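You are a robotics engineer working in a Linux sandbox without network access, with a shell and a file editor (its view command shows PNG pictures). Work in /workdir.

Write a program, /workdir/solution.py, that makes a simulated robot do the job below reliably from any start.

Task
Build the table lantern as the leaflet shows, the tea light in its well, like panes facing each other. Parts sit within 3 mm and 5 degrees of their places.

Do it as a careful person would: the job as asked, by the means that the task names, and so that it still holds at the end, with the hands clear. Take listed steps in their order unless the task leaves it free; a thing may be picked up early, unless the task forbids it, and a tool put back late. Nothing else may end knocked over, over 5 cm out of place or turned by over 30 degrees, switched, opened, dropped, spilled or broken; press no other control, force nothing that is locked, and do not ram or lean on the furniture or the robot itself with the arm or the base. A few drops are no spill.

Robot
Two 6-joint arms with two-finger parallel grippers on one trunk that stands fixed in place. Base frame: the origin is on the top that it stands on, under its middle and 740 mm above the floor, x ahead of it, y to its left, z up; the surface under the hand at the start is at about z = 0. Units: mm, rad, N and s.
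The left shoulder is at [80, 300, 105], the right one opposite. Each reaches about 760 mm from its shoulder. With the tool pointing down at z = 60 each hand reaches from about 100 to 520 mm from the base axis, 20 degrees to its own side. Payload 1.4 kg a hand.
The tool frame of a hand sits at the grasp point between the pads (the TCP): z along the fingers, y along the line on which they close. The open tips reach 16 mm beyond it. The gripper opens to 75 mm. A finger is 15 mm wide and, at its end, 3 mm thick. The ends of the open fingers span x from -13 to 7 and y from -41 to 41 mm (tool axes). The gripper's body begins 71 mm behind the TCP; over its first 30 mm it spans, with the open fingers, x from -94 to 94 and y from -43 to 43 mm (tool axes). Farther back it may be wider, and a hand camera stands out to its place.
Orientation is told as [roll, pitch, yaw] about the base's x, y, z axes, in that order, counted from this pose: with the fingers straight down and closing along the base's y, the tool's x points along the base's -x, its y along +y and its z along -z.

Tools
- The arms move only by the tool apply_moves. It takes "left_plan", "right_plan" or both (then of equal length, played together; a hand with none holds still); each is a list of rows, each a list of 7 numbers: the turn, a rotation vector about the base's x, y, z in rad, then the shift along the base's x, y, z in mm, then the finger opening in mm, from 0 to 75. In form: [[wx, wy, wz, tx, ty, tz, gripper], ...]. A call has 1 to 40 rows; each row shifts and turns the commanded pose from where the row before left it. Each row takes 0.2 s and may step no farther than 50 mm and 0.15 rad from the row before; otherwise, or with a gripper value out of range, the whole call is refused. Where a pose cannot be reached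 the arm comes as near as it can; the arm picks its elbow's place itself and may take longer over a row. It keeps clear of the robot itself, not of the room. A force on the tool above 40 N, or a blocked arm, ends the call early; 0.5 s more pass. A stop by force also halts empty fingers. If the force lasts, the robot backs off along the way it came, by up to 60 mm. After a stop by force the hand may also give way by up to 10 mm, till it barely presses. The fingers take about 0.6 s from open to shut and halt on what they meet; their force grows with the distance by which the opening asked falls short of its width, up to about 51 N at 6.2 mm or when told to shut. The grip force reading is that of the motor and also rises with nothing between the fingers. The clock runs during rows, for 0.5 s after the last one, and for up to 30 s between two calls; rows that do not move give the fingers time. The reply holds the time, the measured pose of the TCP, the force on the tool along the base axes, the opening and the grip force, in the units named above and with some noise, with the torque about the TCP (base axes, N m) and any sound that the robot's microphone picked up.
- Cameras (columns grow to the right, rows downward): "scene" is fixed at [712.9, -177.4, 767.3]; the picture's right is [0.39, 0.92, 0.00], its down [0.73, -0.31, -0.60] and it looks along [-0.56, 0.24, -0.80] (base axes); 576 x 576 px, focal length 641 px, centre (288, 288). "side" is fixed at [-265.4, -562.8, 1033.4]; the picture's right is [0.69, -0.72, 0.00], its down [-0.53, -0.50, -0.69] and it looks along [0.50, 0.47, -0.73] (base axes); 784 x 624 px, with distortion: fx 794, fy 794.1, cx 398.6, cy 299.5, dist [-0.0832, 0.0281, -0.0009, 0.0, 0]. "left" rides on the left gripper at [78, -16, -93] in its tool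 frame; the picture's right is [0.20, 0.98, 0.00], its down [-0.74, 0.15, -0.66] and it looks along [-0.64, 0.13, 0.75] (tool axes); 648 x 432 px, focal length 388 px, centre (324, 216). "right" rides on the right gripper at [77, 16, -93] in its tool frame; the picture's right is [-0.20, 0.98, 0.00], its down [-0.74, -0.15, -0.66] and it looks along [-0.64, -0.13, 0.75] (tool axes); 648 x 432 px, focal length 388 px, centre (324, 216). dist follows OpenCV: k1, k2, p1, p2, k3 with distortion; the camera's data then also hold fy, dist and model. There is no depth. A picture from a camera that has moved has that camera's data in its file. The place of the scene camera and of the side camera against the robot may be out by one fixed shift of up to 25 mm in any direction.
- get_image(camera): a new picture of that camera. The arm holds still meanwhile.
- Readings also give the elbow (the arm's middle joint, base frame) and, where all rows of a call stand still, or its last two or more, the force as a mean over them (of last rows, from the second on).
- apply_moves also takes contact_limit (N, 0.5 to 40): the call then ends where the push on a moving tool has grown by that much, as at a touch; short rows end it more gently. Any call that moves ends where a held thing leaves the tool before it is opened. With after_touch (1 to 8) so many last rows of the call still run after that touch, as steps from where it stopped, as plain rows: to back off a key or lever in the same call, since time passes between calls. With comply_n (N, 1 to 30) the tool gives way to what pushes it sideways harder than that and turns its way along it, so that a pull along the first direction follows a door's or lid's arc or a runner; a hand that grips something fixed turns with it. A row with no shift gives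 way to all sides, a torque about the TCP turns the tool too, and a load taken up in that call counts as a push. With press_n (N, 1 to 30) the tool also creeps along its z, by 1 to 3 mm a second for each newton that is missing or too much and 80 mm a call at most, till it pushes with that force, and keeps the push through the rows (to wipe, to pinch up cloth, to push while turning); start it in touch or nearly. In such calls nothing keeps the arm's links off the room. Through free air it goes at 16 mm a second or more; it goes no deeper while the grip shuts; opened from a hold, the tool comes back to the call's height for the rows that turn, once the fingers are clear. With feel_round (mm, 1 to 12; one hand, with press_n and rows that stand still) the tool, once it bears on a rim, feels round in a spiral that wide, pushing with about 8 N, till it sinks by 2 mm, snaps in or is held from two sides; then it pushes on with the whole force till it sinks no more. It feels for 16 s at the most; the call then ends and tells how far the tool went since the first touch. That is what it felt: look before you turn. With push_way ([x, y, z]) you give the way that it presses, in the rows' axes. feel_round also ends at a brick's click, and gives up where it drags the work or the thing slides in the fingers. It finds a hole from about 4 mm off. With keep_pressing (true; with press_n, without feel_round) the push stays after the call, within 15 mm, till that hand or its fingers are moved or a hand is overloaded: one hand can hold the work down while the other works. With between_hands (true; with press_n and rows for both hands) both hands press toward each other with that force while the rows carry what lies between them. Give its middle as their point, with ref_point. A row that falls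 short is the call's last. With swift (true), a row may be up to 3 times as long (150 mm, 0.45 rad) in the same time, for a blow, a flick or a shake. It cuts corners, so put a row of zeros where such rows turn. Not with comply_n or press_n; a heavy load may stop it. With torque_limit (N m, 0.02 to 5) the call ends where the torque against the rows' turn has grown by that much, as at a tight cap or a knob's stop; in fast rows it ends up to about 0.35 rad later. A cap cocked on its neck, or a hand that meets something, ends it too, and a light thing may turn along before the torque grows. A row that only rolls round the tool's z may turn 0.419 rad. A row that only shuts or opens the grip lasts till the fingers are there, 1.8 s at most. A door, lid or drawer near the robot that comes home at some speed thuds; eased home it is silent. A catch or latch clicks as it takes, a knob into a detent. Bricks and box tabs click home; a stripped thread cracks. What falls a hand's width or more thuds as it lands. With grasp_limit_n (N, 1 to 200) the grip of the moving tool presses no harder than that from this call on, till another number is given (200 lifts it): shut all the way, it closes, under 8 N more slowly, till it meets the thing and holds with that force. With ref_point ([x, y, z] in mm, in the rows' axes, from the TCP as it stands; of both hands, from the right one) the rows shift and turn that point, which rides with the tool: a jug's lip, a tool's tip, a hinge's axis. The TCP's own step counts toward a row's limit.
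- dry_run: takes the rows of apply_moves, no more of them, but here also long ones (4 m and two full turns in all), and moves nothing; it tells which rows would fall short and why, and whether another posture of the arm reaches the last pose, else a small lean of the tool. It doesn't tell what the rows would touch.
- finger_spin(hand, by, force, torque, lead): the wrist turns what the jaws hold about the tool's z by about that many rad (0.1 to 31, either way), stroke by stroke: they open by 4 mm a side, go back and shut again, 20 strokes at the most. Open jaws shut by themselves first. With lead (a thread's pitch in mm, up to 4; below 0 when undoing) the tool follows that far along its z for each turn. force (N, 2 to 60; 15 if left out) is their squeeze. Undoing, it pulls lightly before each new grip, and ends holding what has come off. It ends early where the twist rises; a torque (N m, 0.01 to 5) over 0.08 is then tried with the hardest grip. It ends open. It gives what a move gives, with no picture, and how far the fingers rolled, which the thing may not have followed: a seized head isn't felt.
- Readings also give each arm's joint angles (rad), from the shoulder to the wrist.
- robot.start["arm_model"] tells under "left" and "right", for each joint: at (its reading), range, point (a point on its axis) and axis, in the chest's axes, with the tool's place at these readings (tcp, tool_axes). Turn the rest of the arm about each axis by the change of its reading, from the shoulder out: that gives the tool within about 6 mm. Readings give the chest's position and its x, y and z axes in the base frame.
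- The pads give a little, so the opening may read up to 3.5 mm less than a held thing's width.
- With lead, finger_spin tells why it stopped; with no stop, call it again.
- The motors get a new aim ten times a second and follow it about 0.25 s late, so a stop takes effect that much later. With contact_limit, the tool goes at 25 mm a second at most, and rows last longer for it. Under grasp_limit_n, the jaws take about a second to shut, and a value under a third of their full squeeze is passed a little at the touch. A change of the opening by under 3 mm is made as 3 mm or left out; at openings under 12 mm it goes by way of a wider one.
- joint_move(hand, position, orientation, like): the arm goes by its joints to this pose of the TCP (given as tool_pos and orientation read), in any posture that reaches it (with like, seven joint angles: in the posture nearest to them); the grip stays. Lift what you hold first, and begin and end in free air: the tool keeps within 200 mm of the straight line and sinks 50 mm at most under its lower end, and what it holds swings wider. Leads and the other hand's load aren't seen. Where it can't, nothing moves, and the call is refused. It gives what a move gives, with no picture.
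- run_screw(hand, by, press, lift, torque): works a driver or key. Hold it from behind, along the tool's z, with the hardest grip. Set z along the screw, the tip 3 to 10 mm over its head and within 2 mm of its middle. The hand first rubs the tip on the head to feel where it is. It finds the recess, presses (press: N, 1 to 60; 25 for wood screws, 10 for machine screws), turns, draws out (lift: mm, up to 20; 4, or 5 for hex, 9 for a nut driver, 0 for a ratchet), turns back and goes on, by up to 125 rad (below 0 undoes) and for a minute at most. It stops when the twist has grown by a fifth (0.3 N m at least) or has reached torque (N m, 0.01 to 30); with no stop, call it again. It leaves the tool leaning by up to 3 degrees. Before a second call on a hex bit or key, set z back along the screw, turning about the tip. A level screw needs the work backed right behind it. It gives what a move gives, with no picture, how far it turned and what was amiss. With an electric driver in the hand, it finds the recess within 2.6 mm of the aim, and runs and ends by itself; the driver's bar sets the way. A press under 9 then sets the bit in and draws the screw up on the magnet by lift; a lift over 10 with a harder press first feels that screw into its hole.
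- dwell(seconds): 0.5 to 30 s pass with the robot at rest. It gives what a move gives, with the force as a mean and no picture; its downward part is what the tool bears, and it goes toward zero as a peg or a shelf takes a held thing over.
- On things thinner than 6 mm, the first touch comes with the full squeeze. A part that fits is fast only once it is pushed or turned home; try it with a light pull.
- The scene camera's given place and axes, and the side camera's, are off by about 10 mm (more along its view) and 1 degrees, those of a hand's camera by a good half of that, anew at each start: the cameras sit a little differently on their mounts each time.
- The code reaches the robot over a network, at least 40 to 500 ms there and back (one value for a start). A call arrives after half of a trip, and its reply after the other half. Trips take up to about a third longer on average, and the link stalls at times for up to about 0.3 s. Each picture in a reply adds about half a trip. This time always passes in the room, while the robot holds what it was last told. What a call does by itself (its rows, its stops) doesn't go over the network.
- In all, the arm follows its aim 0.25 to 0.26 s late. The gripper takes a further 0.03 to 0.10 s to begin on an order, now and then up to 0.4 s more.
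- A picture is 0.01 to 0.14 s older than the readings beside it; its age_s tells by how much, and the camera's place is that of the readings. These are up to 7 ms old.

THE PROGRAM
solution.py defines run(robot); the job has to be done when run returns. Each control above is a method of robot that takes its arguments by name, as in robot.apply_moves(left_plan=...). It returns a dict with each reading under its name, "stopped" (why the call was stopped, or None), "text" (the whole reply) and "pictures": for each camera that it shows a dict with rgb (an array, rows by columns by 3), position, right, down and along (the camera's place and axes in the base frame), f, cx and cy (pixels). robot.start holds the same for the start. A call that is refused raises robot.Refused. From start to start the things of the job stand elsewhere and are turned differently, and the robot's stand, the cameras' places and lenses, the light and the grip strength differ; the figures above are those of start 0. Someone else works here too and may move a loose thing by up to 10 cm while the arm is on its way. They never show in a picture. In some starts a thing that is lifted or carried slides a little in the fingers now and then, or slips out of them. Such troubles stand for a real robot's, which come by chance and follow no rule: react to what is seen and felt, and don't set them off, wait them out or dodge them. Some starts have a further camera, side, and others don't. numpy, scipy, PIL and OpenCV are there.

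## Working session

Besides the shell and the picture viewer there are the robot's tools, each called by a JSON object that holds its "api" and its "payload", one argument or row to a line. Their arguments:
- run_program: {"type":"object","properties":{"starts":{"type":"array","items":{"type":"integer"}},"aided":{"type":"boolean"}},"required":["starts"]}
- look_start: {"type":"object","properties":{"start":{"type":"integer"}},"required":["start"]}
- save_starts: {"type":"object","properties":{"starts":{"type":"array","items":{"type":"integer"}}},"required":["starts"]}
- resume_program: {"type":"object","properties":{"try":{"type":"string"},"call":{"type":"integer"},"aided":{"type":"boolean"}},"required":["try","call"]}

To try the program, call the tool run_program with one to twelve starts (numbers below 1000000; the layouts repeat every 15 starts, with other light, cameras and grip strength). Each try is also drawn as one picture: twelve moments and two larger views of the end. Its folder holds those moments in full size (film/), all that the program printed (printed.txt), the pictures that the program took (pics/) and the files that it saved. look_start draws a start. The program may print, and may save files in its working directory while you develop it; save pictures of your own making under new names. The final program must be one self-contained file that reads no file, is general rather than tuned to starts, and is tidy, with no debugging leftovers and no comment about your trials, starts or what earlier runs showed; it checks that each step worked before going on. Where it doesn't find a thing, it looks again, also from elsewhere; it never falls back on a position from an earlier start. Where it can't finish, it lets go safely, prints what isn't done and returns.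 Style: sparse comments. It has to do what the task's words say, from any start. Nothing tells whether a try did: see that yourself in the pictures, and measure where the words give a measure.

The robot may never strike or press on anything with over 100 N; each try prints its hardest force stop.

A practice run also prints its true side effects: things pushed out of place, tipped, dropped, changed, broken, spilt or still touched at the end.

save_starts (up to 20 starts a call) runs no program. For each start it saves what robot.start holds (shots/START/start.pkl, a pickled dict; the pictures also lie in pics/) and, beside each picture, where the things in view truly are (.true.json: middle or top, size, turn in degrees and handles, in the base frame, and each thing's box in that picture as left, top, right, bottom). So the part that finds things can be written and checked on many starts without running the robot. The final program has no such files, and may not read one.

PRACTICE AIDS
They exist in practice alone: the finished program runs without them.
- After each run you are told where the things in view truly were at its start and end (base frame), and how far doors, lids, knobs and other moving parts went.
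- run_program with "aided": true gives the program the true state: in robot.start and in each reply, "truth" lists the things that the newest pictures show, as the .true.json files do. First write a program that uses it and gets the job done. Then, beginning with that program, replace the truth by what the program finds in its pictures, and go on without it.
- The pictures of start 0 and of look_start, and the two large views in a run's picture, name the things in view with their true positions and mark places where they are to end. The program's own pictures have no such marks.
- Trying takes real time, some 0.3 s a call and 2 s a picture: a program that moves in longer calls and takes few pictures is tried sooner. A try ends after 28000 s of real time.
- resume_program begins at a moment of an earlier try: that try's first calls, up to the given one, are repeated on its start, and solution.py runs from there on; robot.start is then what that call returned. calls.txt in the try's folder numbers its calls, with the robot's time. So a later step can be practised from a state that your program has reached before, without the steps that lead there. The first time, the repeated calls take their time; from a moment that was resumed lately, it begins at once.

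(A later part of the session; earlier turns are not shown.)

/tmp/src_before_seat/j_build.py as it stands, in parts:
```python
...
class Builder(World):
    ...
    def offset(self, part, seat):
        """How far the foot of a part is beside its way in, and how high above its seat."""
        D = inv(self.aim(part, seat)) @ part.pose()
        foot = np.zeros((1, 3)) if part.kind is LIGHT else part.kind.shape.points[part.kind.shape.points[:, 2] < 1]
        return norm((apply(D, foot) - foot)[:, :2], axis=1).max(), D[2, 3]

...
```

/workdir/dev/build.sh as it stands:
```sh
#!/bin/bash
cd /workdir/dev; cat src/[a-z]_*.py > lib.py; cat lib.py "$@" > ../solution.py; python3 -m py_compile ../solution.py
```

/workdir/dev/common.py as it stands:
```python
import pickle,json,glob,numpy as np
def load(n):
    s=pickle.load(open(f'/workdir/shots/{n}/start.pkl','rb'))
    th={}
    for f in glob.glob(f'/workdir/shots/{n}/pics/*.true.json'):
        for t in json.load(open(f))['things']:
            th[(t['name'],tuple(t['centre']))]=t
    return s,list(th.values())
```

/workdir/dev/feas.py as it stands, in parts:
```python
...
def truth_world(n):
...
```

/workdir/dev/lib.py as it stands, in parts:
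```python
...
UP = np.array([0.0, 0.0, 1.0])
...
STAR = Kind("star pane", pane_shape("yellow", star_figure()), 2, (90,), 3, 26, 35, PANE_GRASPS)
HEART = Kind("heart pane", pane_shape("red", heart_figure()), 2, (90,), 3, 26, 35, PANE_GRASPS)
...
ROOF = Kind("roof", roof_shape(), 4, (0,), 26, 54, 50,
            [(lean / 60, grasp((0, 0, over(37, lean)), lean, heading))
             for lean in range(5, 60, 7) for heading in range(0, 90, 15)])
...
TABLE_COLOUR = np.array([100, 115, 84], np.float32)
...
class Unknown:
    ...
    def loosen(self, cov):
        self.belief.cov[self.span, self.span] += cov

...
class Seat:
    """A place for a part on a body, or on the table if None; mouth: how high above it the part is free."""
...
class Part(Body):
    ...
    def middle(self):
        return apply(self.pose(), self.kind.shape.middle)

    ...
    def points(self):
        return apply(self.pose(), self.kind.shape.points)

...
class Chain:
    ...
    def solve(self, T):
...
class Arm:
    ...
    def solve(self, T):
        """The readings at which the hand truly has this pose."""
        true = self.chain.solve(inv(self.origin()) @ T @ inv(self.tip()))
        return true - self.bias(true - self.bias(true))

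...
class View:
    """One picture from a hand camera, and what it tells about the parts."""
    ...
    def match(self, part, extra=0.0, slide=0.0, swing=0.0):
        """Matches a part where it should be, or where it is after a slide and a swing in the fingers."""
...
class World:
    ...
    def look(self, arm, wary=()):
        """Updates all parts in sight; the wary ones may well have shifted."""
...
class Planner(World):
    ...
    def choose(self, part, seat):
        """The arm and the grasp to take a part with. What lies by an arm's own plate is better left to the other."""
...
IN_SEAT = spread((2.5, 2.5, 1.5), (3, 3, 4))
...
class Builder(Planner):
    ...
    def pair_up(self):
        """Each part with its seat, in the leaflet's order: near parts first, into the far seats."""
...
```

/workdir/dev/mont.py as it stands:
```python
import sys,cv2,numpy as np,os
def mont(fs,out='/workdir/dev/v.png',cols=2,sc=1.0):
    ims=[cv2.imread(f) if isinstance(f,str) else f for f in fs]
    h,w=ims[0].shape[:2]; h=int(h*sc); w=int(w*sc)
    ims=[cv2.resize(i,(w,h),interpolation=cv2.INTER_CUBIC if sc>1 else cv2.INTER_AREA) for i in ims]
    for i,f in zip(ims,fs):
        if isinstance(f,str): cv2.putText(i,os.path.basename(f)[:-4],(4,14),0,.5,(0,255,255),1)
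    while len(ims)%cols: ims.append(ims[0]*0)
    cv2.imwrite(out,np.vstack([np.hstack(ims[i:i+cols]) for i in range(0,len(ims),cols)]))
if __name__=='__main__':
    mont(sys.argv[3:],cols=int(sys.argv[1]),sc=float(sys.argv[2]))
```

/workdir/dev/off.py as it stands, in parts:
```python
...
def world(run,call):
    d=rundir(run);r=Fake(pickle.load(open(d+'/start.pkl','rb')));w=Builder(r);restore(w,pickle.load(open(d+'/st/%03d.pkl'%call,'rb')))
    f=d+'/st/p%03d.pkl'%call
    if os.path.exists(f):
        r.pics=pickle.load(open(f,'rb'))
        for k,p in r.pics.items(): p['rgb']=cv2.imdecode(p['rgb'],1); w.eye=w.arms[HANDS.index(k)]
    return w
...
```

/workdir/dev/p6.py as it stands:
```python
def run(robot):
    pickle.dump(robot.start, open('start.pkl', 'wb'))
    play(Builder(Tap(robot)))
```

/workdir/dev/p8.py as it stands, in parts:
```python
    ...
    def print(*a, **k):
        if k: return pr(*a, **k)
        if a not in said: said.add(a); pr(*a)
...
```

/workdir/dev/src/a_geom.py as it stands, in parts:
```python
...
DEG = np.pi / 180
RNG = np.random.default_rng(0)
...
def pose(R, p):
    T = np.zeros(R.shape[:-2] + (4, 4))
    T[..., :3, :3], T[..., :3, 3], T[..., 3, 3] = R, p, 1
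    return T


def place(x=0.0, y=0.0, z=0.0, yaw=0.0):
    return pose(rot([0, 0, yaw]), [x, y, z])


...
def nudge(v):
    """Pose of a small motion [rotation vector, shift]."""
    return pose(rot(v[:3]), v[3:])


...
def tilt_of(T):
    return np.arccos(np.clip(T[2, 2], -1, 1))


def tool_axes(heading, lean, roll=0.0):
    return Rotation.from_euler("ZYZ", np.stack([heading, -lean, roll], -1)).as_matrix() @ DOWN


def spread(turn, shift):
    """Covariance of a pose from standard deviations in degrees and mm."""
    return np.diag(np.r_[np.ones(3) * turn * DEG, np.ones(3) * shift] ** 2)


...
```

{"api": "run_program", "payload": {
  "starts": [127,128,129,130,131,132,133,134,135,136,137,138]
}}

```text
start 127: the program ran to its end; ended at 702 s after 566 calls; force stops 0; side effects: none; picture: runs/050_start127/film.png
truly, at the start (base frame, mm): lantern base middle [351.0, 23.0, 10.0], turned -70.0 degrees; grooved post middle [349.0, 261.0, 77.0], turned -86.0 degrees; grooved post middle [353.0, 197.0, 77.0], turned -86.0 degrees; grooved post middle [417.0, 202.0, 77.0], turned -86.0 degrees; grooved post middle [412.0, 266.0, 77.0], turned -86.0 degrees; star pane middle [386.0, -142.0, 64.0], turned 4.0 degrees; heart pane middle [390.0, -190.0, 64.0], turned 4.0 degrees; star pane middle [393.0, -232.0, 64.0], turned 4.0 degrees; heart pane middle [396.0, -281.0, 64.0], turned 4.0 degrees; battery tea light middle [210.0, -96.0, 19.0], turned -86.0 degrees; top frame middle [212.0, 224.0, 8.0], turned -103.0 degrees; lantern roof middle [210.0, -202.0, 28.0], turned -83.0 degrees; pane holder middle [391.0, -209.0, 12.0], turned -86.0 degrees; post holder middle [383.0, 231.0, 11.0], turned -86.0 degrees; leaflet middle [600.0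, 74.0, 133.0], turned -93.0 degrees
truly, at the end (base frame, mm): lantern base middle [351.0, 23.0, 10.0], turned -70.0 degrees; grooved post middle [418.0, -9.0, 75.0], turned -159.0 degrees; grooved post middle [320.0, -44.0, 75.0], turned -160.0 degrees; grooved post middle [284.0, 54.0, 75.0], turned -160.0 degrees; grooved post middle [383.0, 89.0, 75.0], turned -159.0 degrees; heart pane middle [369.0, -26.0, 74.0], turned 20.0 degrees; star pane middle [400.0, 40.0, 74.0], turned 110.0 degrees; heart pane middle [333.0, 71.0, 74.0], turned 20.0 degrees; battery tea light middle [352.0, 24.0, 34.0], turned -3.0 degrees; top frame middle [351.0, 23.0, 138.0], turned -70.0 degrees; lantern roof middle [351.0, 23.0, 166.0], turned -70.0 degrees; post holder middle [382.0, 231.0, 11.0], turned -86.0 degrees; pane holder middle [391.0, -210.0, 12.0], turned -86.0 degrees
The lantern is built.

start 128: the program ran to its end; ended at 663 s after 521 calls; force stops 0; side effects: none; picture: runs/050_start128/film.png
truly, at the start (base frame, mm): lantern base middle [356.0, -6.0, 10.0], turned -102.0 degrees; grooved post middle [350.0, 223.0, 77.0], turned -98.0 degrees; grooved post middle [341.0, 159.0, 77.0], turned -98.0 degrees; grooved post middle [404.0, 150.0, 77.0], turned -98.0 degrees; grooved post middle [413.0, 214.0, 77.0], turned -98.0 degrees; star pane middle [370.0, -149.0, 64.0], turned -3.0 degrees; heart pane middle [367.0, -194.0, 64.0], turned -2.0 degrees; star pane middle [365.0, -239.0, 64.0], turned -2.0 degrees; heart pane middle [363.0, -284.0, 64.0], turned -2.0 degrees; battery tea light middle [176.0, -10.0, 19.0], turned -68.0 degrees; top frame middle [141.0, 132.0, 8.0], turned -113.0 degrees; lantern roof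 middle [157.0, -147.0, 28.0], turned -92.0 degrees; pane holder middle [366.0, -216.0, 12.0], turned -92.0 degrees; post holder middle [377.0, 186.0, 11.0], turned -98.0 degrees; leaflet middle [582.0, 29.0, 133.0], turned -83.0 degrees
truly, at the end (base frame, mm): lantern base middle [356.0, -6.0, 10.0], turned -102.0 degrees; grooved post middle [396.0, -68.0, 75.0], turned -102.0 degrees; grooved post middle [418.0, 35.0, 75.0], turned -102.0 degrees; grooved post middle [315.0, 56.0, 75.0], turned -102.0 degrees; grooved post middle [294.0, -47.0, 75.0], turned 168.0 degrees; star pane middle [305.0, 4.0, 74.0], turned 78.0 degrees; heart pane middle [346.0, -57.0, 74.0], turned -11.0 degrees; star pane middle [407.0, -17.0, 74.0], turned 78.0 degrees; heart pane middle [366.0, 45.0, 74.0], turned -11.0 degrees; battery tea light middle [357.0, -6.0, 34.0], turned -77.0 degrees; top frame middle [356.0, -6.0, 138.0], turned 168.0 degrees; lantern roof middle [356.0, -7.0, 166.0], turned -12.0 degrees; pane holder middle [366.0, -216.0, 12.0], turned -92.0 degrees; post holder middle [377.0, 187.0, 11.0], turned -98.0 degrees
The lantern is built.

start 129: the program ran to its end; ended at 666 s after 504 calls; force stops 0; side effects: none; picture: runs/050_start129/film.png
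truly, at the start (base frame, mm): lantern base middle [345.0, 1.0, 10.0], turned -84.0 degrees; grooved post middle [413.0, 200.0, 77.0], turned -59.0 degrees; grooved post middle [446.0, 145.0, 77.0], turned -59.0 degrees; grooved post middle [501.0, 178.0, 77.0], turned -59.0 degrees; grooved post middle [468.0, 233.0, 77.0], turned -59.0 degrees; star pane middle [445.0, -142.0, 64.0], turned 7.0 degrees; heart pane middle [450.0, -187.0, 64.0], turned 7.0 degrees; star pane middle [456.0, -232.0, 64.0], turned 7.0 degrees; heart pane middle [462.0, -280.0, 64.0], turned 7.0 degrees; battery tea light middle [296.0, -112.0, 19.0], turned -75.0 degrees; top frame middle [287.0, 163.0, 8.0], turned -90.0 degrees; lantern roof middle [148.0, -137.0, 28.0], turned -124.0 degrees; pane holder middle [453.0, -209.0, 12.0], turned -83.0 degrees; post holder middle [457.0, 189.0, 11.0], turned -59.0 degrees; leaflet middle [660.0, -17.0, 133.0], turned -91.0 degrees
truly, at the end (base frame, mm): lantern base middle [345.0, 1.0, 10.0], turned -84.0 degrees; grooved post middle [402.0, -46.0, 75.0], turned -84.0 degrees; grooved post middle [392.0, 58.0, 75.0], turned -175.0 degrees; grooved post middle [288.0, 47.0, 75.0], turned 6.0 degrees; grooved post middle [298.0, -56.0, 75.0], turned -84.0 degrees; star pane middle [293.0, -4.0, 74.0], turned 96.0 degrees; heart pane middle [350.0, -51.0, 74.0], turned 6.0 degrees; star pane middle [396.0, 6.0, 74.0], turned 96.0 degrees; heart pane middle [340.0, 53.0, 74.0], turned 6.0 degrees; battery tea light middle [346.0, 0.0, 34.0], turned -54.0 degrees; top frame middle [345.0, 1.0, 138.0], turned -84.0 degrees; lantern roof middle [224.0, -191.0, 28.0], turned -153.0 degrees; pane holder middle [453.0, -209.0, 12.0],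 turned -83.0 degrees; post holder middle [457.0, 189.0, 11.0], turned -59.0 degrees
Setback: the right arm stopped: stopped in row 11 (right hand): the held thing left the tool; the commanded pose is now the measured one.
Setback: no hold takes the roof to its seat.
Setback: no hold takes the roof to its seat.
Setback: no hold takes the roof to its seat.
Setback: no hold takes the roof to its seat.
Setback: no hold takes the roof to its seat.
Setback: no hold takes the roof to its seat.
Setback: no hold takes the roof to its seat.
Setback: no hold takes the roof to its seat.
Setback: no hold takes the roof to its seat.
Setback: no hold takes the roof to its seat.
Setback: no hold takes the roof to its seat.
Setback: no hold takes the roof to its seat.
Setback: no hold takes the roof to its seat.
Giving up: no hold takes the roof to its seat.
Not in place: roof

start 130: the program ran to its end; ended at 646 s after 516 calls; force stops 0; side effects: none; picture: runs/050_start130/film.png
truly, at the start (base frame, mm): lantern base middle [338.0, 5.0, 10.0], turned -93.0 degrees; grooved post middle [339.0, 240.0, 77.0], turned -79.0 degrees; grooved post middle [350.0, 177.0, 77.0], turned -79.0 degrees; grooved post middle [413.0, 189.0, 77.0], turned -79.0 degrees; grooved post middle [402.0, 252.0, 77.0], turned -79.0 degrees; star pane middle [394.0, -117.0, 64.0], turned 7.0 degrees; heart pane middle [399.0, -161.0, 64.0], turned 7.0 degrees; star pane middle [404.0, -206.0, 64.0], turned 7.0 degrees; heart pane middle [410.0, -251.0, 64.0], turned 7.0 degrees; battery tea light middle [170.0, -52.0, 19.0], turned -99.0 degrees; top frame middle [149.0, 126.0, 8.0], turned -70.0 degrees; lantern roof middle [226.0, -232.0, 28.0], turned -128.0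 degrees; post holder middle [376.0, 215.0, 11.0], turned -79.0 degrees; pane holder middle [402.0, -184.0, 12.0], turned -83.0 degrees; leaflet middle [607.0, -16.0, 133.0], turned -90.0 degrees
truly, at the end (base frame, mm): lantern base middle [338.0, 4.0, 10.0], turned -93.0 degrees; grooved post middle [387.0, -50.0, 75.0], turned -93.0 degrees; grooved post middle [393.0, 54.0, 75.0], turned -94.0 degrees; grooved post middle [290.0, 60.0, 75.0], turned 177.0 degrees; grooved post middle [283.0, -44.0, 75.0], turned 177.0 degrees; star pane middle [287.0, 8.0, 74.0], turned 86.0 degrees; heart pane middle [335.0, -47.0, 74.0], turned -3.0 degrees; star pane middle [390.0, 1.0, 74.0], turned 87.0 degrees; heart pane middle [342.0, 57.0, 74.0], turned -3.0 degrees; battery tea light middle [338.0, 4.0, 34.0], turned -176.0 degrees; top frame middle [338.0, 5.0, 138.0], turned -93.0 degrees; lantern roof middle [338.0, 4.0, 166.0], turned 177.0 degrees; post holder middle [376.0, 215.0, 11.0], turned -80.0 degrees; pane holder middle [402.0, -184.0, 12.0], turned -83.0 degrees
The lantern is built.

start 131: the program ran to its end; ended at 680 s after 543 calls; force stops 0; side effects: none; picture: runs/050_start131/film.png
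truly, at the start (base frame, mm): lantern base middle [366.0, 49.0, 10.0], turned -89.0 degrees; grooved post middle [415.0, 234.0, 77.0], turned -78.0 degrees; grooved post middle [428.0, 172.0, 77.0], turned -78.0 degrees; grooved post middle [490.0, 185.0, 77.0], turned -78.0 degrees; grooved post middle [477.0, 247.0, 77.0], turned -78.0 degrees; star pane middle [456.0, -101.0, 64.0], turned -13.0 degrees; heart pane middle [446.0, -145.0, 64.0], turned -13.0 degrees; star pane middle [437.0, -188.0, 64.0], turned -13.0 degrees; heart pane middle [427.0, -232.0, 64.0], turned -13.0 degrees; battery tea light middle [195.0, -4.0, 19.0], turned -83.0 degrees; top frame middle [188.0, 162.0, 8.0], turned -81.0 degrees; lantern roof middle [176.0, -106.0, 28.0], turned -89.0 degrees; post holder middle [452.0, 209.0, 11.0], turned -78.0 degrees; pane holder middle [441.0, -166.0, 12.0], turned -103.0 degrees; leaflet middle [661.0, 75.0, 133.0], turned -88.0 degrees
truly, at the end (base frame, mm): lantern base middle [366.0, 49.0, 10.0], turned -89.0 degrees; grooved post middle [419.0, -2.0, 75.0], turned -89.0 degrees; grooved post middle [417.0, 101.0, 75.0], turned -89.0 degrees; grooved post middle [313.0, 99.0, 75.0], turned -180.0 degrees; grooved post middle [315.0, -4.0, 75.0], turned -179.0 degrees; star pane middle [314.0, 48.0, 74.0], turned 91.0 degrees; heart pane middle [367.0, -3.0, 74.0], turned 1.0 degrees; star pane middle [417.0, 49.0, 74.0], turned -89.0 degrees; battery tea light middle [365.0, 49.0, 34.0], turned -98.0 degrees; top frame middle [366.0, 48.0, 138.0], turned 1.0 degrees; lantern roof middle [365.0, 48.0, 166.0], turned 1.0 degrees; post holder middle [452.0, 209.0, 11.0], turned -78.0 degrees; pane holder middle [441.0, -167.0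, 12.0], turned -103.0 degrees
The lantern is built.

start 132: the program ran to its end; ended at 678 s after 529 calls; force stops 0; side effects: none; picture: runs/050_start132/film.png
truly, at the start (base frame, mm): lantern base middle [338.0, 6.0, 10.0], turned -94.0 degrees; grooved post middle [341.0, 211.0, 77.0], turned -54.0 degrees; grooved post middle [378.0, 159.0, 77.0], turned -54.0 degrees; grooved post middle [430.0, 196.0, 77.0], turned -54.0 degrees; grooved post middle [392.0, 248.0, 77.0], turned -54.0 degrees; star pane middle [376.0, -114.0, 64.0], turned 4.0 degrees; heart pane middle [379.0, -159.0, 64.0], turned 4.0 degrees; star pane middle [382.0, -204.0, 64.0], turned 4.0 degrees; heart pane middle [385.0, -249.0, 64.0], turned 4.0 degrees; battery tea light middle [163.0, 11.0, 19.0], turned -89.0 degrees; top frame middle [198.0, 220.0, 8.0], turned -100.0 degrees; lantern roof middle [202.0, -155.0, 28.0], turned -107.0 degrees; pane holder middle [381.0, -182.0, 12.0], turned -86.0 degrees; post holder middle [385.0, 204.0, 11.0], turned -54.0 degrees; leaflet middle [594.0, 48.0, 133.0], turned -92.0 degrees
truly, at the end (base frame, mm): lantern base middle [338.0, 6.0, 10.0], turned -94.0 degrees; grooved post middle [386.0, -50.0, 75.0], turned -94.0 degrees; grooved post middle [282.0, -43.0, 75.0], turned 176.0 degrees; grooved post middle [289.0, 61.0, 75.0], turned 175.0 degrees; grooved post middle [393.0, 54.0, 75.0], turned -4.0 degrees; star pane middle [286.0, 9.0, 74.0], turned 86.0 degrees; heart pane middle [334.0, -47.0, 74.0], turned -4.0 degrees; star pane middle [390.0, 2.0, 74.0], turned 86.0 degrees; heart pane middle [342.0, 58.0, 74.0], turned -4.0 degrees; battery tea light middle [337.0, 5.0, 34.0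], turned -90.0 degrees; top frame middle [338.0, 6.0, 138.0], turned -4.0 degrees; lantern roof middle [338.0, 6.0, 166.0], turned -94.0 degrees; post holder middle [385.0, 204.0, 11.0], turned -54.0 degrees; pane holder middle [381.0, -182.0, 12.0], turned -86.0 degrees
The lantern is built.

start 133: the program ran to its end; ended at 665 s after 520 calls; force stops 0; side effects: none; picture: runs/050_start133/film.png
truly, at the start (base frame, mm): lantern base middle [327.0, 38.0, 10.0], turned -85.0 degrees; grooved post middle [360.0, 227.0, 77.0], turned -87.0 degrees; grooved post middle [363.0, 163.0, 77.0], turned -87.0 degrees; grooved post middle [427.0, 166.0, 77.0], turned -87.0 degrees; grooved post middle [424.0, 230.0, 77.0], turned -87.0 degrees; star pane middle [393.0, -106.0, 64.0], turned -9.0 degrees; heart pane middle [386.0, -150.0, 64.0], turned -9.0 degrees; star pane middle [379.0, -195.0, 64.0], turned -9.0 degrees; heart pane middle [372.0, -239.0, 64.0], turned -9.0 degrees; battery tea light middle [168.0, 39.0, 19.0], turned -94.0 degrees; top frame middle [232.0, 208.0, 8.0], turned -94.0 degrees; lantern roof middle [173.0, -148.0, 28.0], turned -116.0 degrees; post holder middle [393.0, 197.0, 11.0], turned -87.0 degrees; pane holder middle [382.0, -173.0, 12.0], turned -99.0 degrees; leaflet middle [587.0, 51.0, 133.0], turned -89.0 degrees
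truly, at the end (base frame, mm): lantern base middle [327.0, 39.0, 10.0], turned -85.0 degrees; grooved post middle [384.0, -8.0, 75.0], turned -175.0 degrees; grooved post middle [280.0, -18.0, 75.0], turned -175.0 degrees; grooved post middle [271.0, 86.0, 75.0], turned -85.0 degrees; grooved post middle [374.0, 95.0, 75.0], turned -85.0 degrees; star pane middle [332.0, -13.0, 74.0], turned 5.0 degrees; heart pane middle [276.0, 35.0, 74.0], turned 95.0 degrees; star pane middle [322.0, 90.0, 74.0], turned 6.0 degrees; heart pane middle [380.0, 43.0, 74.0], turned 96.0 degrees; battery tea light middle [328.0, 38.0, 34.0], turned -160.0 degrees; top frame middle [327.0, 38.0, 138.0], turned 5.0 degrees; lantern roof middle [327.0, 38.0, 166.0], turned -85.0 degrees; post holder middle [393.0, 197.0, 11.0], turned -87.0 degrees; pane holder middle [382.0, -173.0, 12.0], turned -99.0 degrees
The lantern is built.

start 134: the program ran to its end; ended at 747 s after 570 calls; force stops 0; side effects: none; picture: runs/050_start134/film.png
truly, at the start (base frame, mm): lantern base middle [366.0, -28.0, 10.0], turned -93.0 degrees; grooved post middle [404.0, 205.0, 77.0], turned -74.0 degrees; grooved post middle [422.0, 144.0, 77.0], turned -74.0 degrees; grooved post middle [484.0, 161.0, 77.0], turned -74.0 degrees; grooved post middle [466.0, 223.0, 77.0], turned -74.0 degrees; star pane middle [442.0, -199.0, 64.0], turned 2.0 degrees; heart pane middle [444.0, -245.0, 64.0], turned 2.0 degrees; star pane middle [445.0, -289.0, 64.0], turned 2.0 degrees; heart pane middle [446.0, -337.0, 64.0], turned 2.0 degrees; battery tea light middle [192.0, -77.0, 19.0], turned -72.0 degrees; top frame middle [232.0, 155.0, 8.0], turned -116.0 degrees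; lantern roof middle [209.0, -215.0, 28.0], turned -109.0 degrees; pane holder middle [444.0, -267.0, 12.0], turned -88.0 degrees; post holder middle [444.0, 183.0, 11.0], turned -74.0 degrees; leaflet middle [654.0, -43.0, 133.0], turned -90.0 degrees
truly, at the end (base frame, mm): lantern base middle [366.0, -28.0, 10.0], turned -93.0 degrees; grooved post middle [415.0, -83.0, 75.0], turned -93.0 degrees; grooved post middle [421.0, 21.0, 75.0], turned -94.0 degrees; grooved post middle [317.0, 27.0, 75.0], turned -93.0 degrees; grooved post middle [311.0, -77.0, 75.0], turned 177.0 degrees; star pane middle [363.0, -80.0, 74.0], turned -3.0 degrees; heart pane middle [314.0, -25.0, 74.0], turned 86.0 degrees; star pane middle [369.0, 24.0, 74.0], turned -3.0 degrees; heart pane middle [418.0, -31.0, 74.0], turned 86.0 degrees; battery tea light middle [367.0, -28.0, 34.0], turned 165.0 degrees; top frame middle [366.0, -29.0, 138.0], turned -94.0 degrees; lantern roof middle [365.0, -29.0, 166.0], turned 176.0 degrees; pane holder middle [444.0, -267.0, 12.0], turned -88.0 degrees; post holder middle [444.0, 183.0, 11.0], turned -74.0 degrees
Setback: something isn't where it was.
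Setback: the star pane can't be seated as it is held.
The lantern is built.

start 135: the program ran to its end; ended at 751 s after 553 calls; force stops 0; side effects: none; picture: runs/050_start135/film.png
truly, at the start (base frame, mm): lantern base middle [350.0, -18.0, 10.0], turned -121.0 degrees; grooved post middle [365.0, 222.0, 77.0], turned -77.0 degrees; grooved post middle [379.0, 159.0, 77.0], turned -77.0 degrees; grooved post middle [441.0, 173.0, 77.0], turned -77.0 degrees; grooved post middle [427.0, 236.0, 77.0], turned -77.0 degrees; star pane middle [404.0, -169.0, 64.0], turned -11.0 degrees; heart pane middle [395.0, -213.0, 64.0], turned -11.0 degrees; star pane middle [386.0, -257.0, 64.0], turned -11.0 degrees; heart pane middle [378.0, -302.0, 64.0], turned -11.0 degrees; battery tea light middle [211.0, -5.0, 19.0], turned -97.0 degrees; top frame middle [232.0, 208.0, 8.0], turned -104.0 degrees; lantern roof middle [202.0, -226.0, 28.0], turned -89.0 degrees; post holder middle [403.0, 198.0, 11.0], turned -77.0 degrees; pane holder middle [391.0, -235.0, 12.0], turned -101.0 degrees; leaflet middle [591.0, 22.0, 133.0], turned -89.0 degrees
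truly, at the end (base frame, mm): lantern base middle [350.0, -18.0, 10.0], turned -121.0 degrees; grooved post middle [368.0, -89.0, 75.0], turned -122.0 degrees; grooved post middle [422.0, 0.0, 75.0], turned -121.0 degrees; grooved post middle [332.0, 54.0, 75.0], turned -121.0 degrees; grooved post middle [278.0, -35.0, 75.0], turned -121.0 degrees; star pane middle [306.0, 10.0, 74.0], turned 58.0 degrees; heart pane middle [323.0, -61.0, 74.0], turned 149.0 degrees; star pane middle [395.0, -45.0, 74.0], turned 59.0 degrees; heart pane middle [377.0, 28.0, 74.0], turned 149.0 degrees; battery tea light middle [351.0, -18.0, 34.0], turned 173.0 degrees; top frame middle [350.0, -18.0, 138.0], turned -31.0 degrees; lantern roof middle [349.0, -18.0, 166.0], turned -31.0 degrees; pane holder middle [391.0, -235.0, 12.0], turned -101.0 degrees; post holder middle [403.0, 198.0, 11.0], turned -77.0 degrees
The lantern is built.

start 136: the program ran to its end; ended at 781 s after 596 calls; force stops 0; side effects: none; picture: runs/050_start136/film.png
truly, at the start (base frame, mm): lantern base middle [319.0, 12.0, 10.0], turned -120.0 degrees; grooved post middle [368.0, 243.0, 77.0], turned -96.0 degrees; grooved post middle [362.0, 180.0, 77.0], turned -96.0 degrees; grooved post middle [425.0, 173.0, 77.0], turned -96.0 degrees; grooved post middle [432.0, 237.0, 77.0], turned -96.0 degrees; star pane middle [408.0, -182.0, 64.0], turned 0.0 degrees; heart pane middle [408.0, -227.0, 64.0], turned 0.0 degrees; star pane middle [408.0, -272.0, 64.0], turned 0.0 degrees; heart pane middle [408.0, -318.0, 64.0], turned 0.0 degrees; battery tea light middle [177.0, -3.0, 19.0], turned -111.0 degrees; top frame middle [105.0, 122.0, 8.0], turned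 -95.0 degrees; lantern roof middle [128.0, -120.0, 28.0], turned -83.0 degrees; pane holder middle [408.0, -250.0, 12.0], turned -90.0 degrees; post holder middle [397.0, 208.0, 11.0], turned -96.0 degrees; leaflet middle [605.0, 2.0, 133.0], turned -92.0 degrees
truly, at the end (base frame, mm): lantern base middle [319.0, 12.0, 10.0], turned -120.0 degrees; grooved post middle [338.0, -59.0, 75.0], turned -120.0 degrees; grooved post middle [390.0, 31.0, 75.0], turned -120.0 degrees; grooved post middle [299.0, 83.0, 75.0], turned -120.0 degrees; grooved post middle [247.0, -8.0, 75.0], turned -120.0 degrees; heart pane middle [292.0, -33.0, 74.0], turned 150.0 degrees; star pane middle [364.0, -15.0, 74.0], turned 60.0 degrees; heart pane middle [345.0, 56.0, 74.0], turned 150.0 degrees; battery tea light middle [319.0, 11.0, 34.0], turned -167.0 degrees; top frame middle [319.0, 12.0, 138.0], turned -120.0 degrees; lantern roof middle [318.0, 12.0, 166.0], turned -30.0 degrees; pane holder middle [407.0, -250.0, 12.0], turned -90.0 degrees; post holder middle [397.0, 208.0, 11.0], turned -96.0 degrees
The lantern is built.

start 137: the program ran to its end; ended at 742 s after 591 calls; force stops 0; side effects: none; picture: runs/050_start137/film.png
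truly, at the start (base frame, mm): lantern base middle [332.0, 10.0, 10.0], turned -68.0 degrees; grooved post middle [364.0, 260.0, 77.0], turned -88.0 degrees; grooved post middle [366.0, 196.0, 77.0], turned -88.0 degrees; grooved post middle [430.0, 198.0, 77.0], turned -88.0 degrees; grooved post middle [428.0, 262.0, 77.0], turned -88.0 degrees; star pane middle [413.0, -167.0, 64.0], turned -9.0 degrees; heart pane middle [406.0, -211.0, 64.0], turned -9.0 degrees; star pane middle [398.0, -256.0, 64.0], turned -9.0 degrees; heart pane middle [391.0, -300.0, 64.0], turned -9.0 degrees; battery tea light middle [199.0, -18.0, 19.0], turned -90.0 degrees; top frame middle [106.0, 122.0, 8.0], turned -96.0 degrees; lantern roof middle [188.0, -180.0, 28.0], turned -60.0 degrees; post holder middle [397.0, 229.0, 11.0], turned -88.0 degrees; pane holder middle [402.0, -234.0, 12.0], turned -99.0 degrees; leaflet middle [607.0, -17.0, 133.0], turned -93.0 degrees
truly, at the end (base frame, mm): lantern base middle [332.0, 10.0, 10.0], turned -68.0 degrees; grooved post middle [399.0, -19.0, 75.0], turned -159.0 degrees; grooved post middle [303.0, -58.0, 75.0], turned -158.0 degrees; grooved post middle [264.0, 39.0, 75.0], turned -158.0 degrees; grooved post middle [360.0, 78.0, 75.0], turned -158.0 degrees; star pane middle [283.0, -9.0, 74.0], turned 112.0 degrees; heart pane middle [351.0, -38.0, 74.0], turned 22.0 degrees; star pane middle [380.0, 29.0, 74.0], turned 112.0 degrees; heart pane middle [312.0, 59.0, 74.0], turned 22.0 degrees; battery tea light middle [331.0, 10.0, 34.0], turned 165.0 degrees; top frame middle [331.0, 10.0, 138.0], turned -158.0 degrees; lantern roof middle [331.0, 10.0, 166.0], turned -68.0 degrees; pane holder middle [402.0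, -234.0, 12.0], turned -99.0 degrees; post holder middle [396.0, 229.0, 11.0], turned -88.0 degrees
Setback: the right arm stopped: stopped in row 7 (right hand): the held thing left the tool; the commanded pose is now the measured one.
The lantern is built.

start 138: the program ran to its end; ended at 801 s after 533 calls; force stops 0; side effects: none; picture: runs/050_start138/film.png
truly, at the start (base frame, mm): lantern base middle [329.0, 26.0, 10.0], turned -87.0 degrees; grooved post middle [356.0, 239.0, 77.0], turned -82.0 degrees; grooved post middle [365.0, 175.0, 77.0], turned -82.0 degrees; grooved post middle [428.0, 184.0, 77.0], turned -82.0 degrees; grooved post middle [419.0, 248.0, 77.0], turned -82.0 degrees; star pane middle [391.0, -113.0, 64.0], turned -1.0 degrees; heart pane middle [390.0, -158.0, 64.0], turned -1.0 degrees; star pane middle [389.0, -203.0, 64.0], turned -1.0 degrees; heart pane middle [388.0, -248.0, 64.0], turned -1.0 degrees; battery tea light middle [161.0, 7.0, 19.0], turned -81.0 degrees; top frame middle [158.0, 144.0, 8.0], turned -99.0 degrees; lantern roof middle [103.0, -115.0, 28.0], turned -98.0 degrees; pane holder middle [390.0, -180.0, 12.0], turned -91.0 degrees; post holder middle [392.0, 212.0, 11.0], turned -82.0 degrees; leaflet middle [610.0, 102.0, 133.0], turned -92.0 degrees
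truly, at the end (base frame, mm): lantern base middle [329.0, 26.0, 10.0], turned -87.0 degrees; grooved post middle [383.0, -23.0, 75.0], turned -178.0 degrees; grooved post middle [279.0, -29.0, 75.0], turned -177.0 degrees; grooved post middle [274.0, 75.0, 75.0], turned -177.0 degrees; grooved post middle [378.0, 81.0, 75.0], turned -177.0 degrees; star pane middle [277.0, 24.0, 74.0], turned 93.0 degrees; heart pane middle [332.0, -26.0, 74.0], turned 3.0 degrees; star pane middle [381.0, 28.0, 74.0], turned 93.0 degrees; heart pane middle [326.0, 79.0, 74.0], turned 3.0 degrees; battery tea light middle [329.0, 26.0, 34.0], turned -162.0 degrees; top frame middle [329.0, 25.0, 138.0], turned -177.0 degrees; lantern roof middle [328.0, 26.0, 166.0], turned 3.0 degrees; post holder middle [392.0, 212.0, 11.0], turned -82.0 degrees; pane holder middle [389.0, -180.0, 12.0], turned -91.0 degrees; leaflet middle [610.0, 102.0, 133.0], turned -92.0 degrees
The lantern is built.
```

```bash
cd /workdir; for d in runs/050_*; do mv $d/pics /tmp/pics/$(basename $d); done; cd dev; tail -32 ../runs/050_start129/calls.txt | awk '{printf "%s@%s%s ", $1,$2,($4=="get_image"?"L":"")}'; python3 mont.py 4 0.6 $(ls /tmp/pics/050_start129/*.png | tail -8)
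```

```text
473@615.8 474@616.8 475@617.8 476@618.7 477@618.9L 478@619.3L 479@620.4 480@621.6 481@623.8 482@623.9L 483@624.2L 484@626.0 485@631.6 486@631.7L 487@633.9 488@634.0L 489@636.0 490@636.2L 491@637.8 492@638.6 493@639.8 494@641.8 495@641.9L 496@646.8 497@650.5 498@651.3 499@652.7 500@654.9 501@658.2 502@659.4 503@659.5L 504@665.5 
```

View /workdir/dev/v.png

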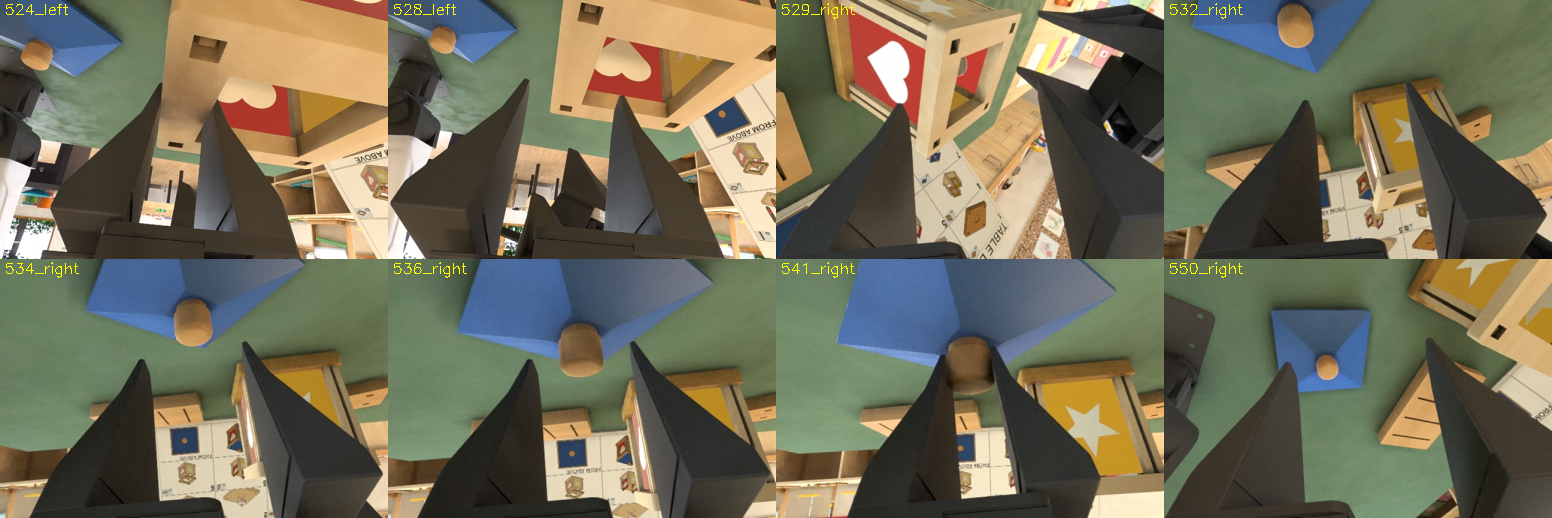

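View /workdir/runs/050_start129/film.png

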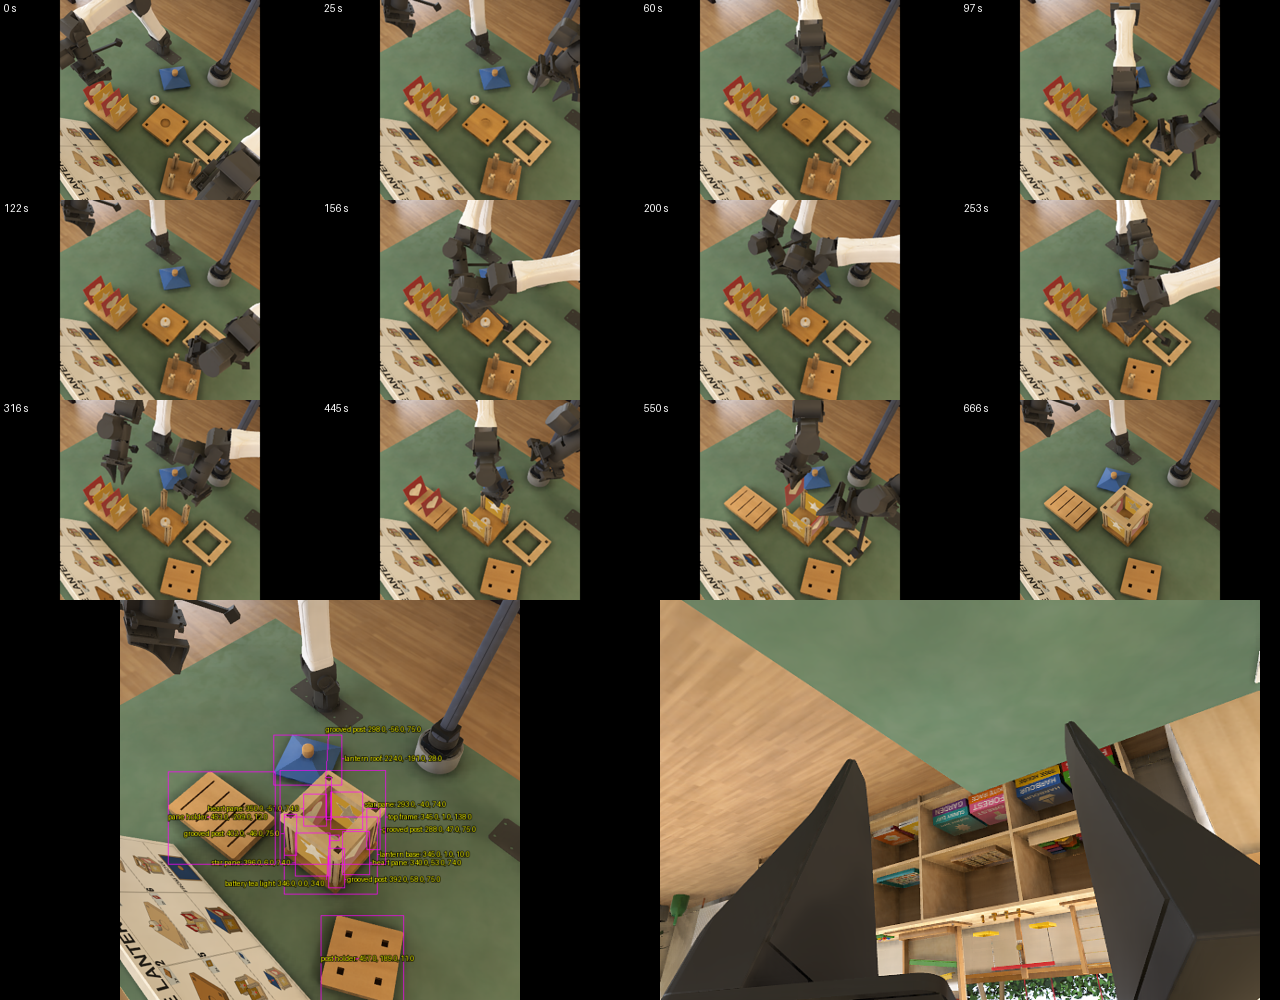

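```bash
cd /workdir/dev; cat > /tmp/r129.py <<'E'
__name__='x';exec(open('/workdir/dev/feas.py').read())
log=lambda *a:0
def make():
    w=truth_world(9)
    for p in w.panes: p.votes={}
    DBG.jobs=None;w.jobs=dict(w.pair_up())
    for p,s in w.jobs.items():
        if p is not w.roof: p.parent=w.base;p.offset.value=s.offset;p.seat=s;p.done=True
    f='/tmp/pics/050_start129/550_right';j=json.load(open(f+'.json'));j['rgb']=cv2.imread(f+'.png')[...,::-1]
    a=w.arms[1];a.robot.pics={'right':j};a.greens=np.tile(TABLE_COLOUR,(2,1))
    w.roof.lost=True;w.roof.tried=[(a,ROOF.grasps[0])];w.roof.offset.value=place(z=-500)
    return w,a
for k in range(6):
    w,a=make();pl=View.plausible
    def tell(v,p):
        r=pl(v,p);m=v.match(p);print('   cand',p.middle().round(),'tilt %.0f low %.0f share %.2f size %d'%(tilt_of(p.pose())/DEG,p.points()[:,2].min(),m.share,m.size),r);return r
    View.plausible=tell;w.look(a);View.plausible=pl
    print(w.roof.lost,w.roof.middle().round(),tilt_of(w.roof.pose())/DEG,[p.kind.name for p in w.parts if p.lost])
    try: print(w.choose(w.roof,w.jobs[w.roof])[0].side)
    except Failed as e: print(e)
E
python3 /tmp/r129.py 2>&1 | tail -40
```

```text
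   cand [ 225. -192.   27.] tilt 0 low -1 share 0.82 size 54 True
False [ 225. -192.   28.] 0.02227778336335786 []
right
   cand [ 225. -192.   27.] tilt 0 low -1 share 0.82 size 54 True
False [ 225. -192.   28.] 0.022375079216994786 []
right
   cand [ 225. -192.   27.] tilt 0 low -1 share 0.82 size 54 True
False [ 225. -192.   28.] 0.022285352377074703 []
right
   cand [ 225. -192.   27.] tilt 0 low -1 share 0.82 size 54 True
False [ 225. -192.   28.] 0.02221666007403878 []
right
   cand [ 225. -192.   27.] tilt 0 low -1 share 0.82 size 54 True
False [ 225. -192.   28.] 0.022373254316897913 []
right
   cand [ 225. -192.   27.] tilt 0 low -1 share 0.82 size 54 True
False [ 225. -192.   28.] 0.022192747553323587 []
right
```

```bash
cd /workdir/dev; ./build.sh debug.py p6.py
```

```text
(no output)
```

{"api": "run_program", "payload": {
  "starts": [129],
  "aided": true
}}

```text
start 129: the program ran to its end; ended at 747 s after 557 calls; force stops 0; side effects: none; picture: runs/051_start129/film.png
truly, at the start (base frame, mm): lantern base middle [345.0, 1.0, 10.0], turned -84.0 degrees; grooved post middle [413.0, 200.0, 77.0], turned -59.0 degrees; grooved post middle [446.0, 145.0, 77.0], turned -59.0 degrees; grooved post middle [501.0, 178.0, 77.0], turned -59.0 degrees; grooved post middle [468.0, 233.0, 77.0], turned -59.0 degrees; star pane middle [445.0, -142.0, 64.0], turned 7.0 degrees; heart pane middle [450.0, -187.0, 64.0], turned 7.0 degrees; star pane middle [456.0, -232.0, 64.0], turned 7.0 degrees; heart pane middle [462.0, -280.0, 64.0], turned 7.0 degrees; battery tea light middle [296.0, -112.0, 19.0], turned -75.0 degrees; top frame middle [287.0, 163.0, 8.0], turned -90.0 degrees; lantern roof middle [148.0, -137.0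, 28.0], turned -124.0 degrees; pane holder middle [453.0, -209.0, 12.0], turned -83.0 degrees; post holder middle [457.0, 189.0, 11.0], turned -59.0 degrees; leaflet middle [660.0, -17.0, 133.0], turned -91.0 degrees
truly, at the end (base frame, mm): lantern base middle [345.0, 1.0, 10.0], turned -84.0 degrees; grooved post middle [402.0, -46.0, 75.0], turned -85.0 degrees; grooved post middle [392.0, 57.0, 75.0], turned -175.0 degrees; grooved post middle [288.0, 47.0, 75.0], turned -84.0 degrees; grooved post middle [298.0, -56.0, 75.0], turned -84.0 degrees; star pane middle [350.0, -51.0, 74.0], turned 6.0 degrees; heart pane middle [293.0, -4.0, 74.0], turned 96.0 degrees; star pane middle [340.0, 53.0, 74.0], turned 6.0 degrees; heart pane middle [397.0, 6.0, 74.0], turned 96.0 degrees; battery tea light middle [346.0, 0.0, 34.0], turned -53.0 degrees; top frame middle [345.0, 1.0, 138.0], turned -84.0 degrees; lantern roof middle [345.0, 1.0, 166.0], turned -84.0 degrees; pane holder middle [453.0, -209.0, 12.0], turned -83.0 degrees; post holder middle [457.0, 189.0, 11.0], turned -59.0 degrees
The lantern is built.
rt 853
```

```bash
cd /workdir/dev; mv ../runs/051_start129/pics /tmp/pics/051; grep -A22 "CHOOSE roof" ../runs/051_start129/log.txt | grep -v glide | sed 's/  */ /g' | cut -c1-170; C=$(grep "CHOOSE roof" ../runs/051_start129/log.txt | head -1 | sed -E 's/^\[([0-9]+).*/\1/'); cat > /tmp/r129.py <<E
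exec(open('/workdir/dev/off.py').read())
log=lambda *a:0
def make():
    w=world('51.129',$C);w.jobs=dict(w.pair_up());w.frame.done=True
    for p in w.panes: p.kind=STAR if p.kind is HEART else HEART
    f='/tmp/pics/050_start129/550_right';j=json.load(open(f+'.json'));j['rgb']=cv2.imread(f+'.png')[...,::-1]
    a=w.arms[0];x,y,_=a.chain.foot;a.q=a.solve(pose(tool_axes(np.sign(y)*.4,.4),[x+290,1.4*y,240]))
    a=w.arms[1];a.robot.pics={'right':j};a.gap=75.
    w.roof.lost=True;w.roof.tried=[(a,ROOF.grasps[0])];w.roof.offset.value=place(*RNG.normal([200,-180],25),0,RNG.uniform(0,7))@nudge(np.r_[RNG.normal(0,.2,2),0,0,0,0])
    w.roof.unrest=IN_SEAT;w.roof.offset.loosen(IN_SEAT*.04+spread(0,UP*100));w.roof.seat=Seat(None,place(*w.roof.middle()[:2]),0)
    return w,a
for k in range(12):
    w,a=make();pl=View.plausible
    def tell(v,p):
        r=pl(v,p);m=v.match(p);print('   cand',p.middle().round(),'tilt %.0f low %.0f share %.2f size %d'%(tilt_of(p.pose())/DEG,p.points()[:,2].min(),m.share,m.size),r);return r
    View.plausible=tell;w.look(a);View.plausible=pl
    print(w.roof.lost,w.roof.middle().round(),tilt_of(w.roof.pose())/DEG,[p.kind.name for p in w.parts if p.lost],end=' ')
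    try: print(w.choose(w.roof,w.jobs[w.roof])[0].side)
    except Failed as e: print(e)
E
python3 /tmp/r129.py 2>&1 | tail -40
```

```text
[511 682s] CHOOSE roof right pad [ 0. 0. 46.] lean 26 seat [ 0. 0. 138.] rt 0.1
[512 684s] fingers right 54 -> 53.5 0.0 moved [-0. 0.2 -1. ]
[513 689s] travel right [ 135. -143. 118.] q [ 1.43 -0.52 2.07 1.4 0.43 1.17] lead [ 7. -5. 8. -6. 5. 9.] rt 3.1 dt 5.4
[514 689s] look right base 0.78/17; pane h 0.75/16; roof 0.84/55; post 0.81/31; !post 0.27/10 
[515 692s] travel right [ 118. -141. 100.] q [ 1.43 -0.52 2.06 1.4 0.43 1.17] lead [ 4. -10. 12. -9. 5. 4.] rt 1.3 dt 2.4
[516 692s] look right base 0.82/16; post h 0.73/8; pane h 0.80/18; roof 0.78/55; post 0.71/9; post 0.77/27; !post 0.20/11 
[518 694s] look right base 0.83/16; pane h 0.73/16; roof 0.74/62; post 0.76/21; !post 0.46/11; !post 0.21/12 
[524 700s] fingers right 0.0 -> 24.8 52.1 moved [ 0.1 -0. 0. ]
[526 703s] look right base 0.85/19; pane h 0.85/20; roof 0.71/48; post 0.79/34; heart 0.83/19 
[526 703s] hold: pad [-0.3 0.3 45.4] up in tool [-26. -0.1]
[527 707s] travel left [352. 420. 240.] q [ 0.38 0.07 1.05 1.62 -0.01 -0.03] lead [13. -4. -8. 13. 7. 2.] rt 4.7 dt 4.8
[528 712s] travel right [265. -21. 240.] q [ 0.82 0.34 0.81 1.5 -0.03 -0.09] lead [ -4. 4. -15. -6. -9. -9.] rt 5.3 dt 5.0
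[529 712s] look right pane h 0.96/6; roof 0.55/48; top fr 0.67/8 
[530 715s] travel right [337. -4. 214.] q [ 0.82 0.34 0.81 1.5 -0.03 -0.09] lead [ -4. 9. -16. -2. -5. -6.] rt 2.6 dt 2.8
[531 715s] look right top fr 0.74/7; !roof 0.51/48 
[532 717s] fingers left 75.0 -> 74.9 0.0 moved [-0.1 0.3 0. ]
[533 721s] travel left [276. 116. 199.] q [-0.18 -0.17 1.77 1.14 1.06 0.06] lead [-3. 2. 4. 4. 14. 16.] rt 4.3 dt 4.6
False [ 224. -193.   28.] 0.3095379967819525 [] right
   cand [ 221. -190.   26.] tilt 0 low -2 share 0.84 size 54 True
   cand [ 221. -190.   -8.] tilt 179 low -36 share 0.93 size 38 True
   cand [ 221. -190.   -8.] tilt 179 low -36 share 0.93 size 38 True
False [ 221. -190.   -8.] 178.99633441830818 [] no hold takes the roof to its seat
   cand [ 221. -190.   26.] tilt 0 low -2 share 0.84 size 54 True
   cand [ 221. -190.   -8.] tilt 179 low -36 share 0.93 size 38 True
False [ 221. -190.   -8.] 178.99295718313672 [] no hold takes the roof to its seat
   cand [ 221. -190.   26.] tilt 0 low -2 share 0.84 size 54 True
   cand [ 221. -190.   -8.] tilt 179 low -36 share 0.93 size 38 True
   cand [ 221. -190.   -8.] tilt 179 low -36 share 0.93 size 38 True
False [ 221. -190.   -8.] 179.00632591889746 [] no hold takes the roof to its seat
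   cand [ 221. -190.   26.] tilt 0 low -2 share 0.84 size 54 True
False [ 221. -190.   28.] 0.09176506253675708 [] right
   cand [ 221. -190.   26.] tilt 0 low -2 share 0.84 size 54 True
   cand [ 221. -190.   -8.] tilt 179 low -36 share 0.93 size 38 True
False [ 221. -190.   -8.] 179.0029521555987 [] no hold takes the roof to its seat
   cand [ 221. -190.   26.] tilt 0 low -2 share 0.84 size 54 True
   cand [ 221. -190.   -8.] tilt 179 low -36 share 0.93 size 38 True
False [ 221. -190.   -8.] 178.99915143109573 [] no hold takes the roof to its seat
   cand [ 221. -190.   26.] tilt 0 low -2 share 0.84 size 54 True
   cand [ 221. -190.   -8.] tilt 179 low -36 share 0.93 size 38 True
False [ 221. -190.   -8.] 178.9944441718976 [] no hold takes the roof to its seat
False [ 222. -190.   27.] 0.29336521713552793 [] right
   cand [ 221. -190.   26.] tilt 0 low -2 share 0.84 size 54 True
   cand [ 221. -190.   -8.] tilt 179 low -36 share 0.93 size 38 True
False [ 221. -190.   -8.] 178.99532988907862 [] no hold takes the roof to its seat
   cand [ 221. -190.   26.] tilt 0 low -2 share 0.84 size 54 True
   cand [ 221. -190.   -8.] tilt 179 low -37 share 0.93 size 38 True
False [ 221. -190.   -8.] 179.0038265352684 [] no hold takes the roof to its seat
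   cand [ 221. -190.   26.] tilt 0 low -2 share 0.84 size 54 True
   cand [ 221. -190.   -8.] tilt 179 low -36 share 0.93 size 38 True
   cand [ 221. -190.   -8.] tilt 179 low -36 share 0.93 size 38 True
False [ 221. -190.   -8.] 178.99800289272883 [] no hold takes the roof to its seat
```

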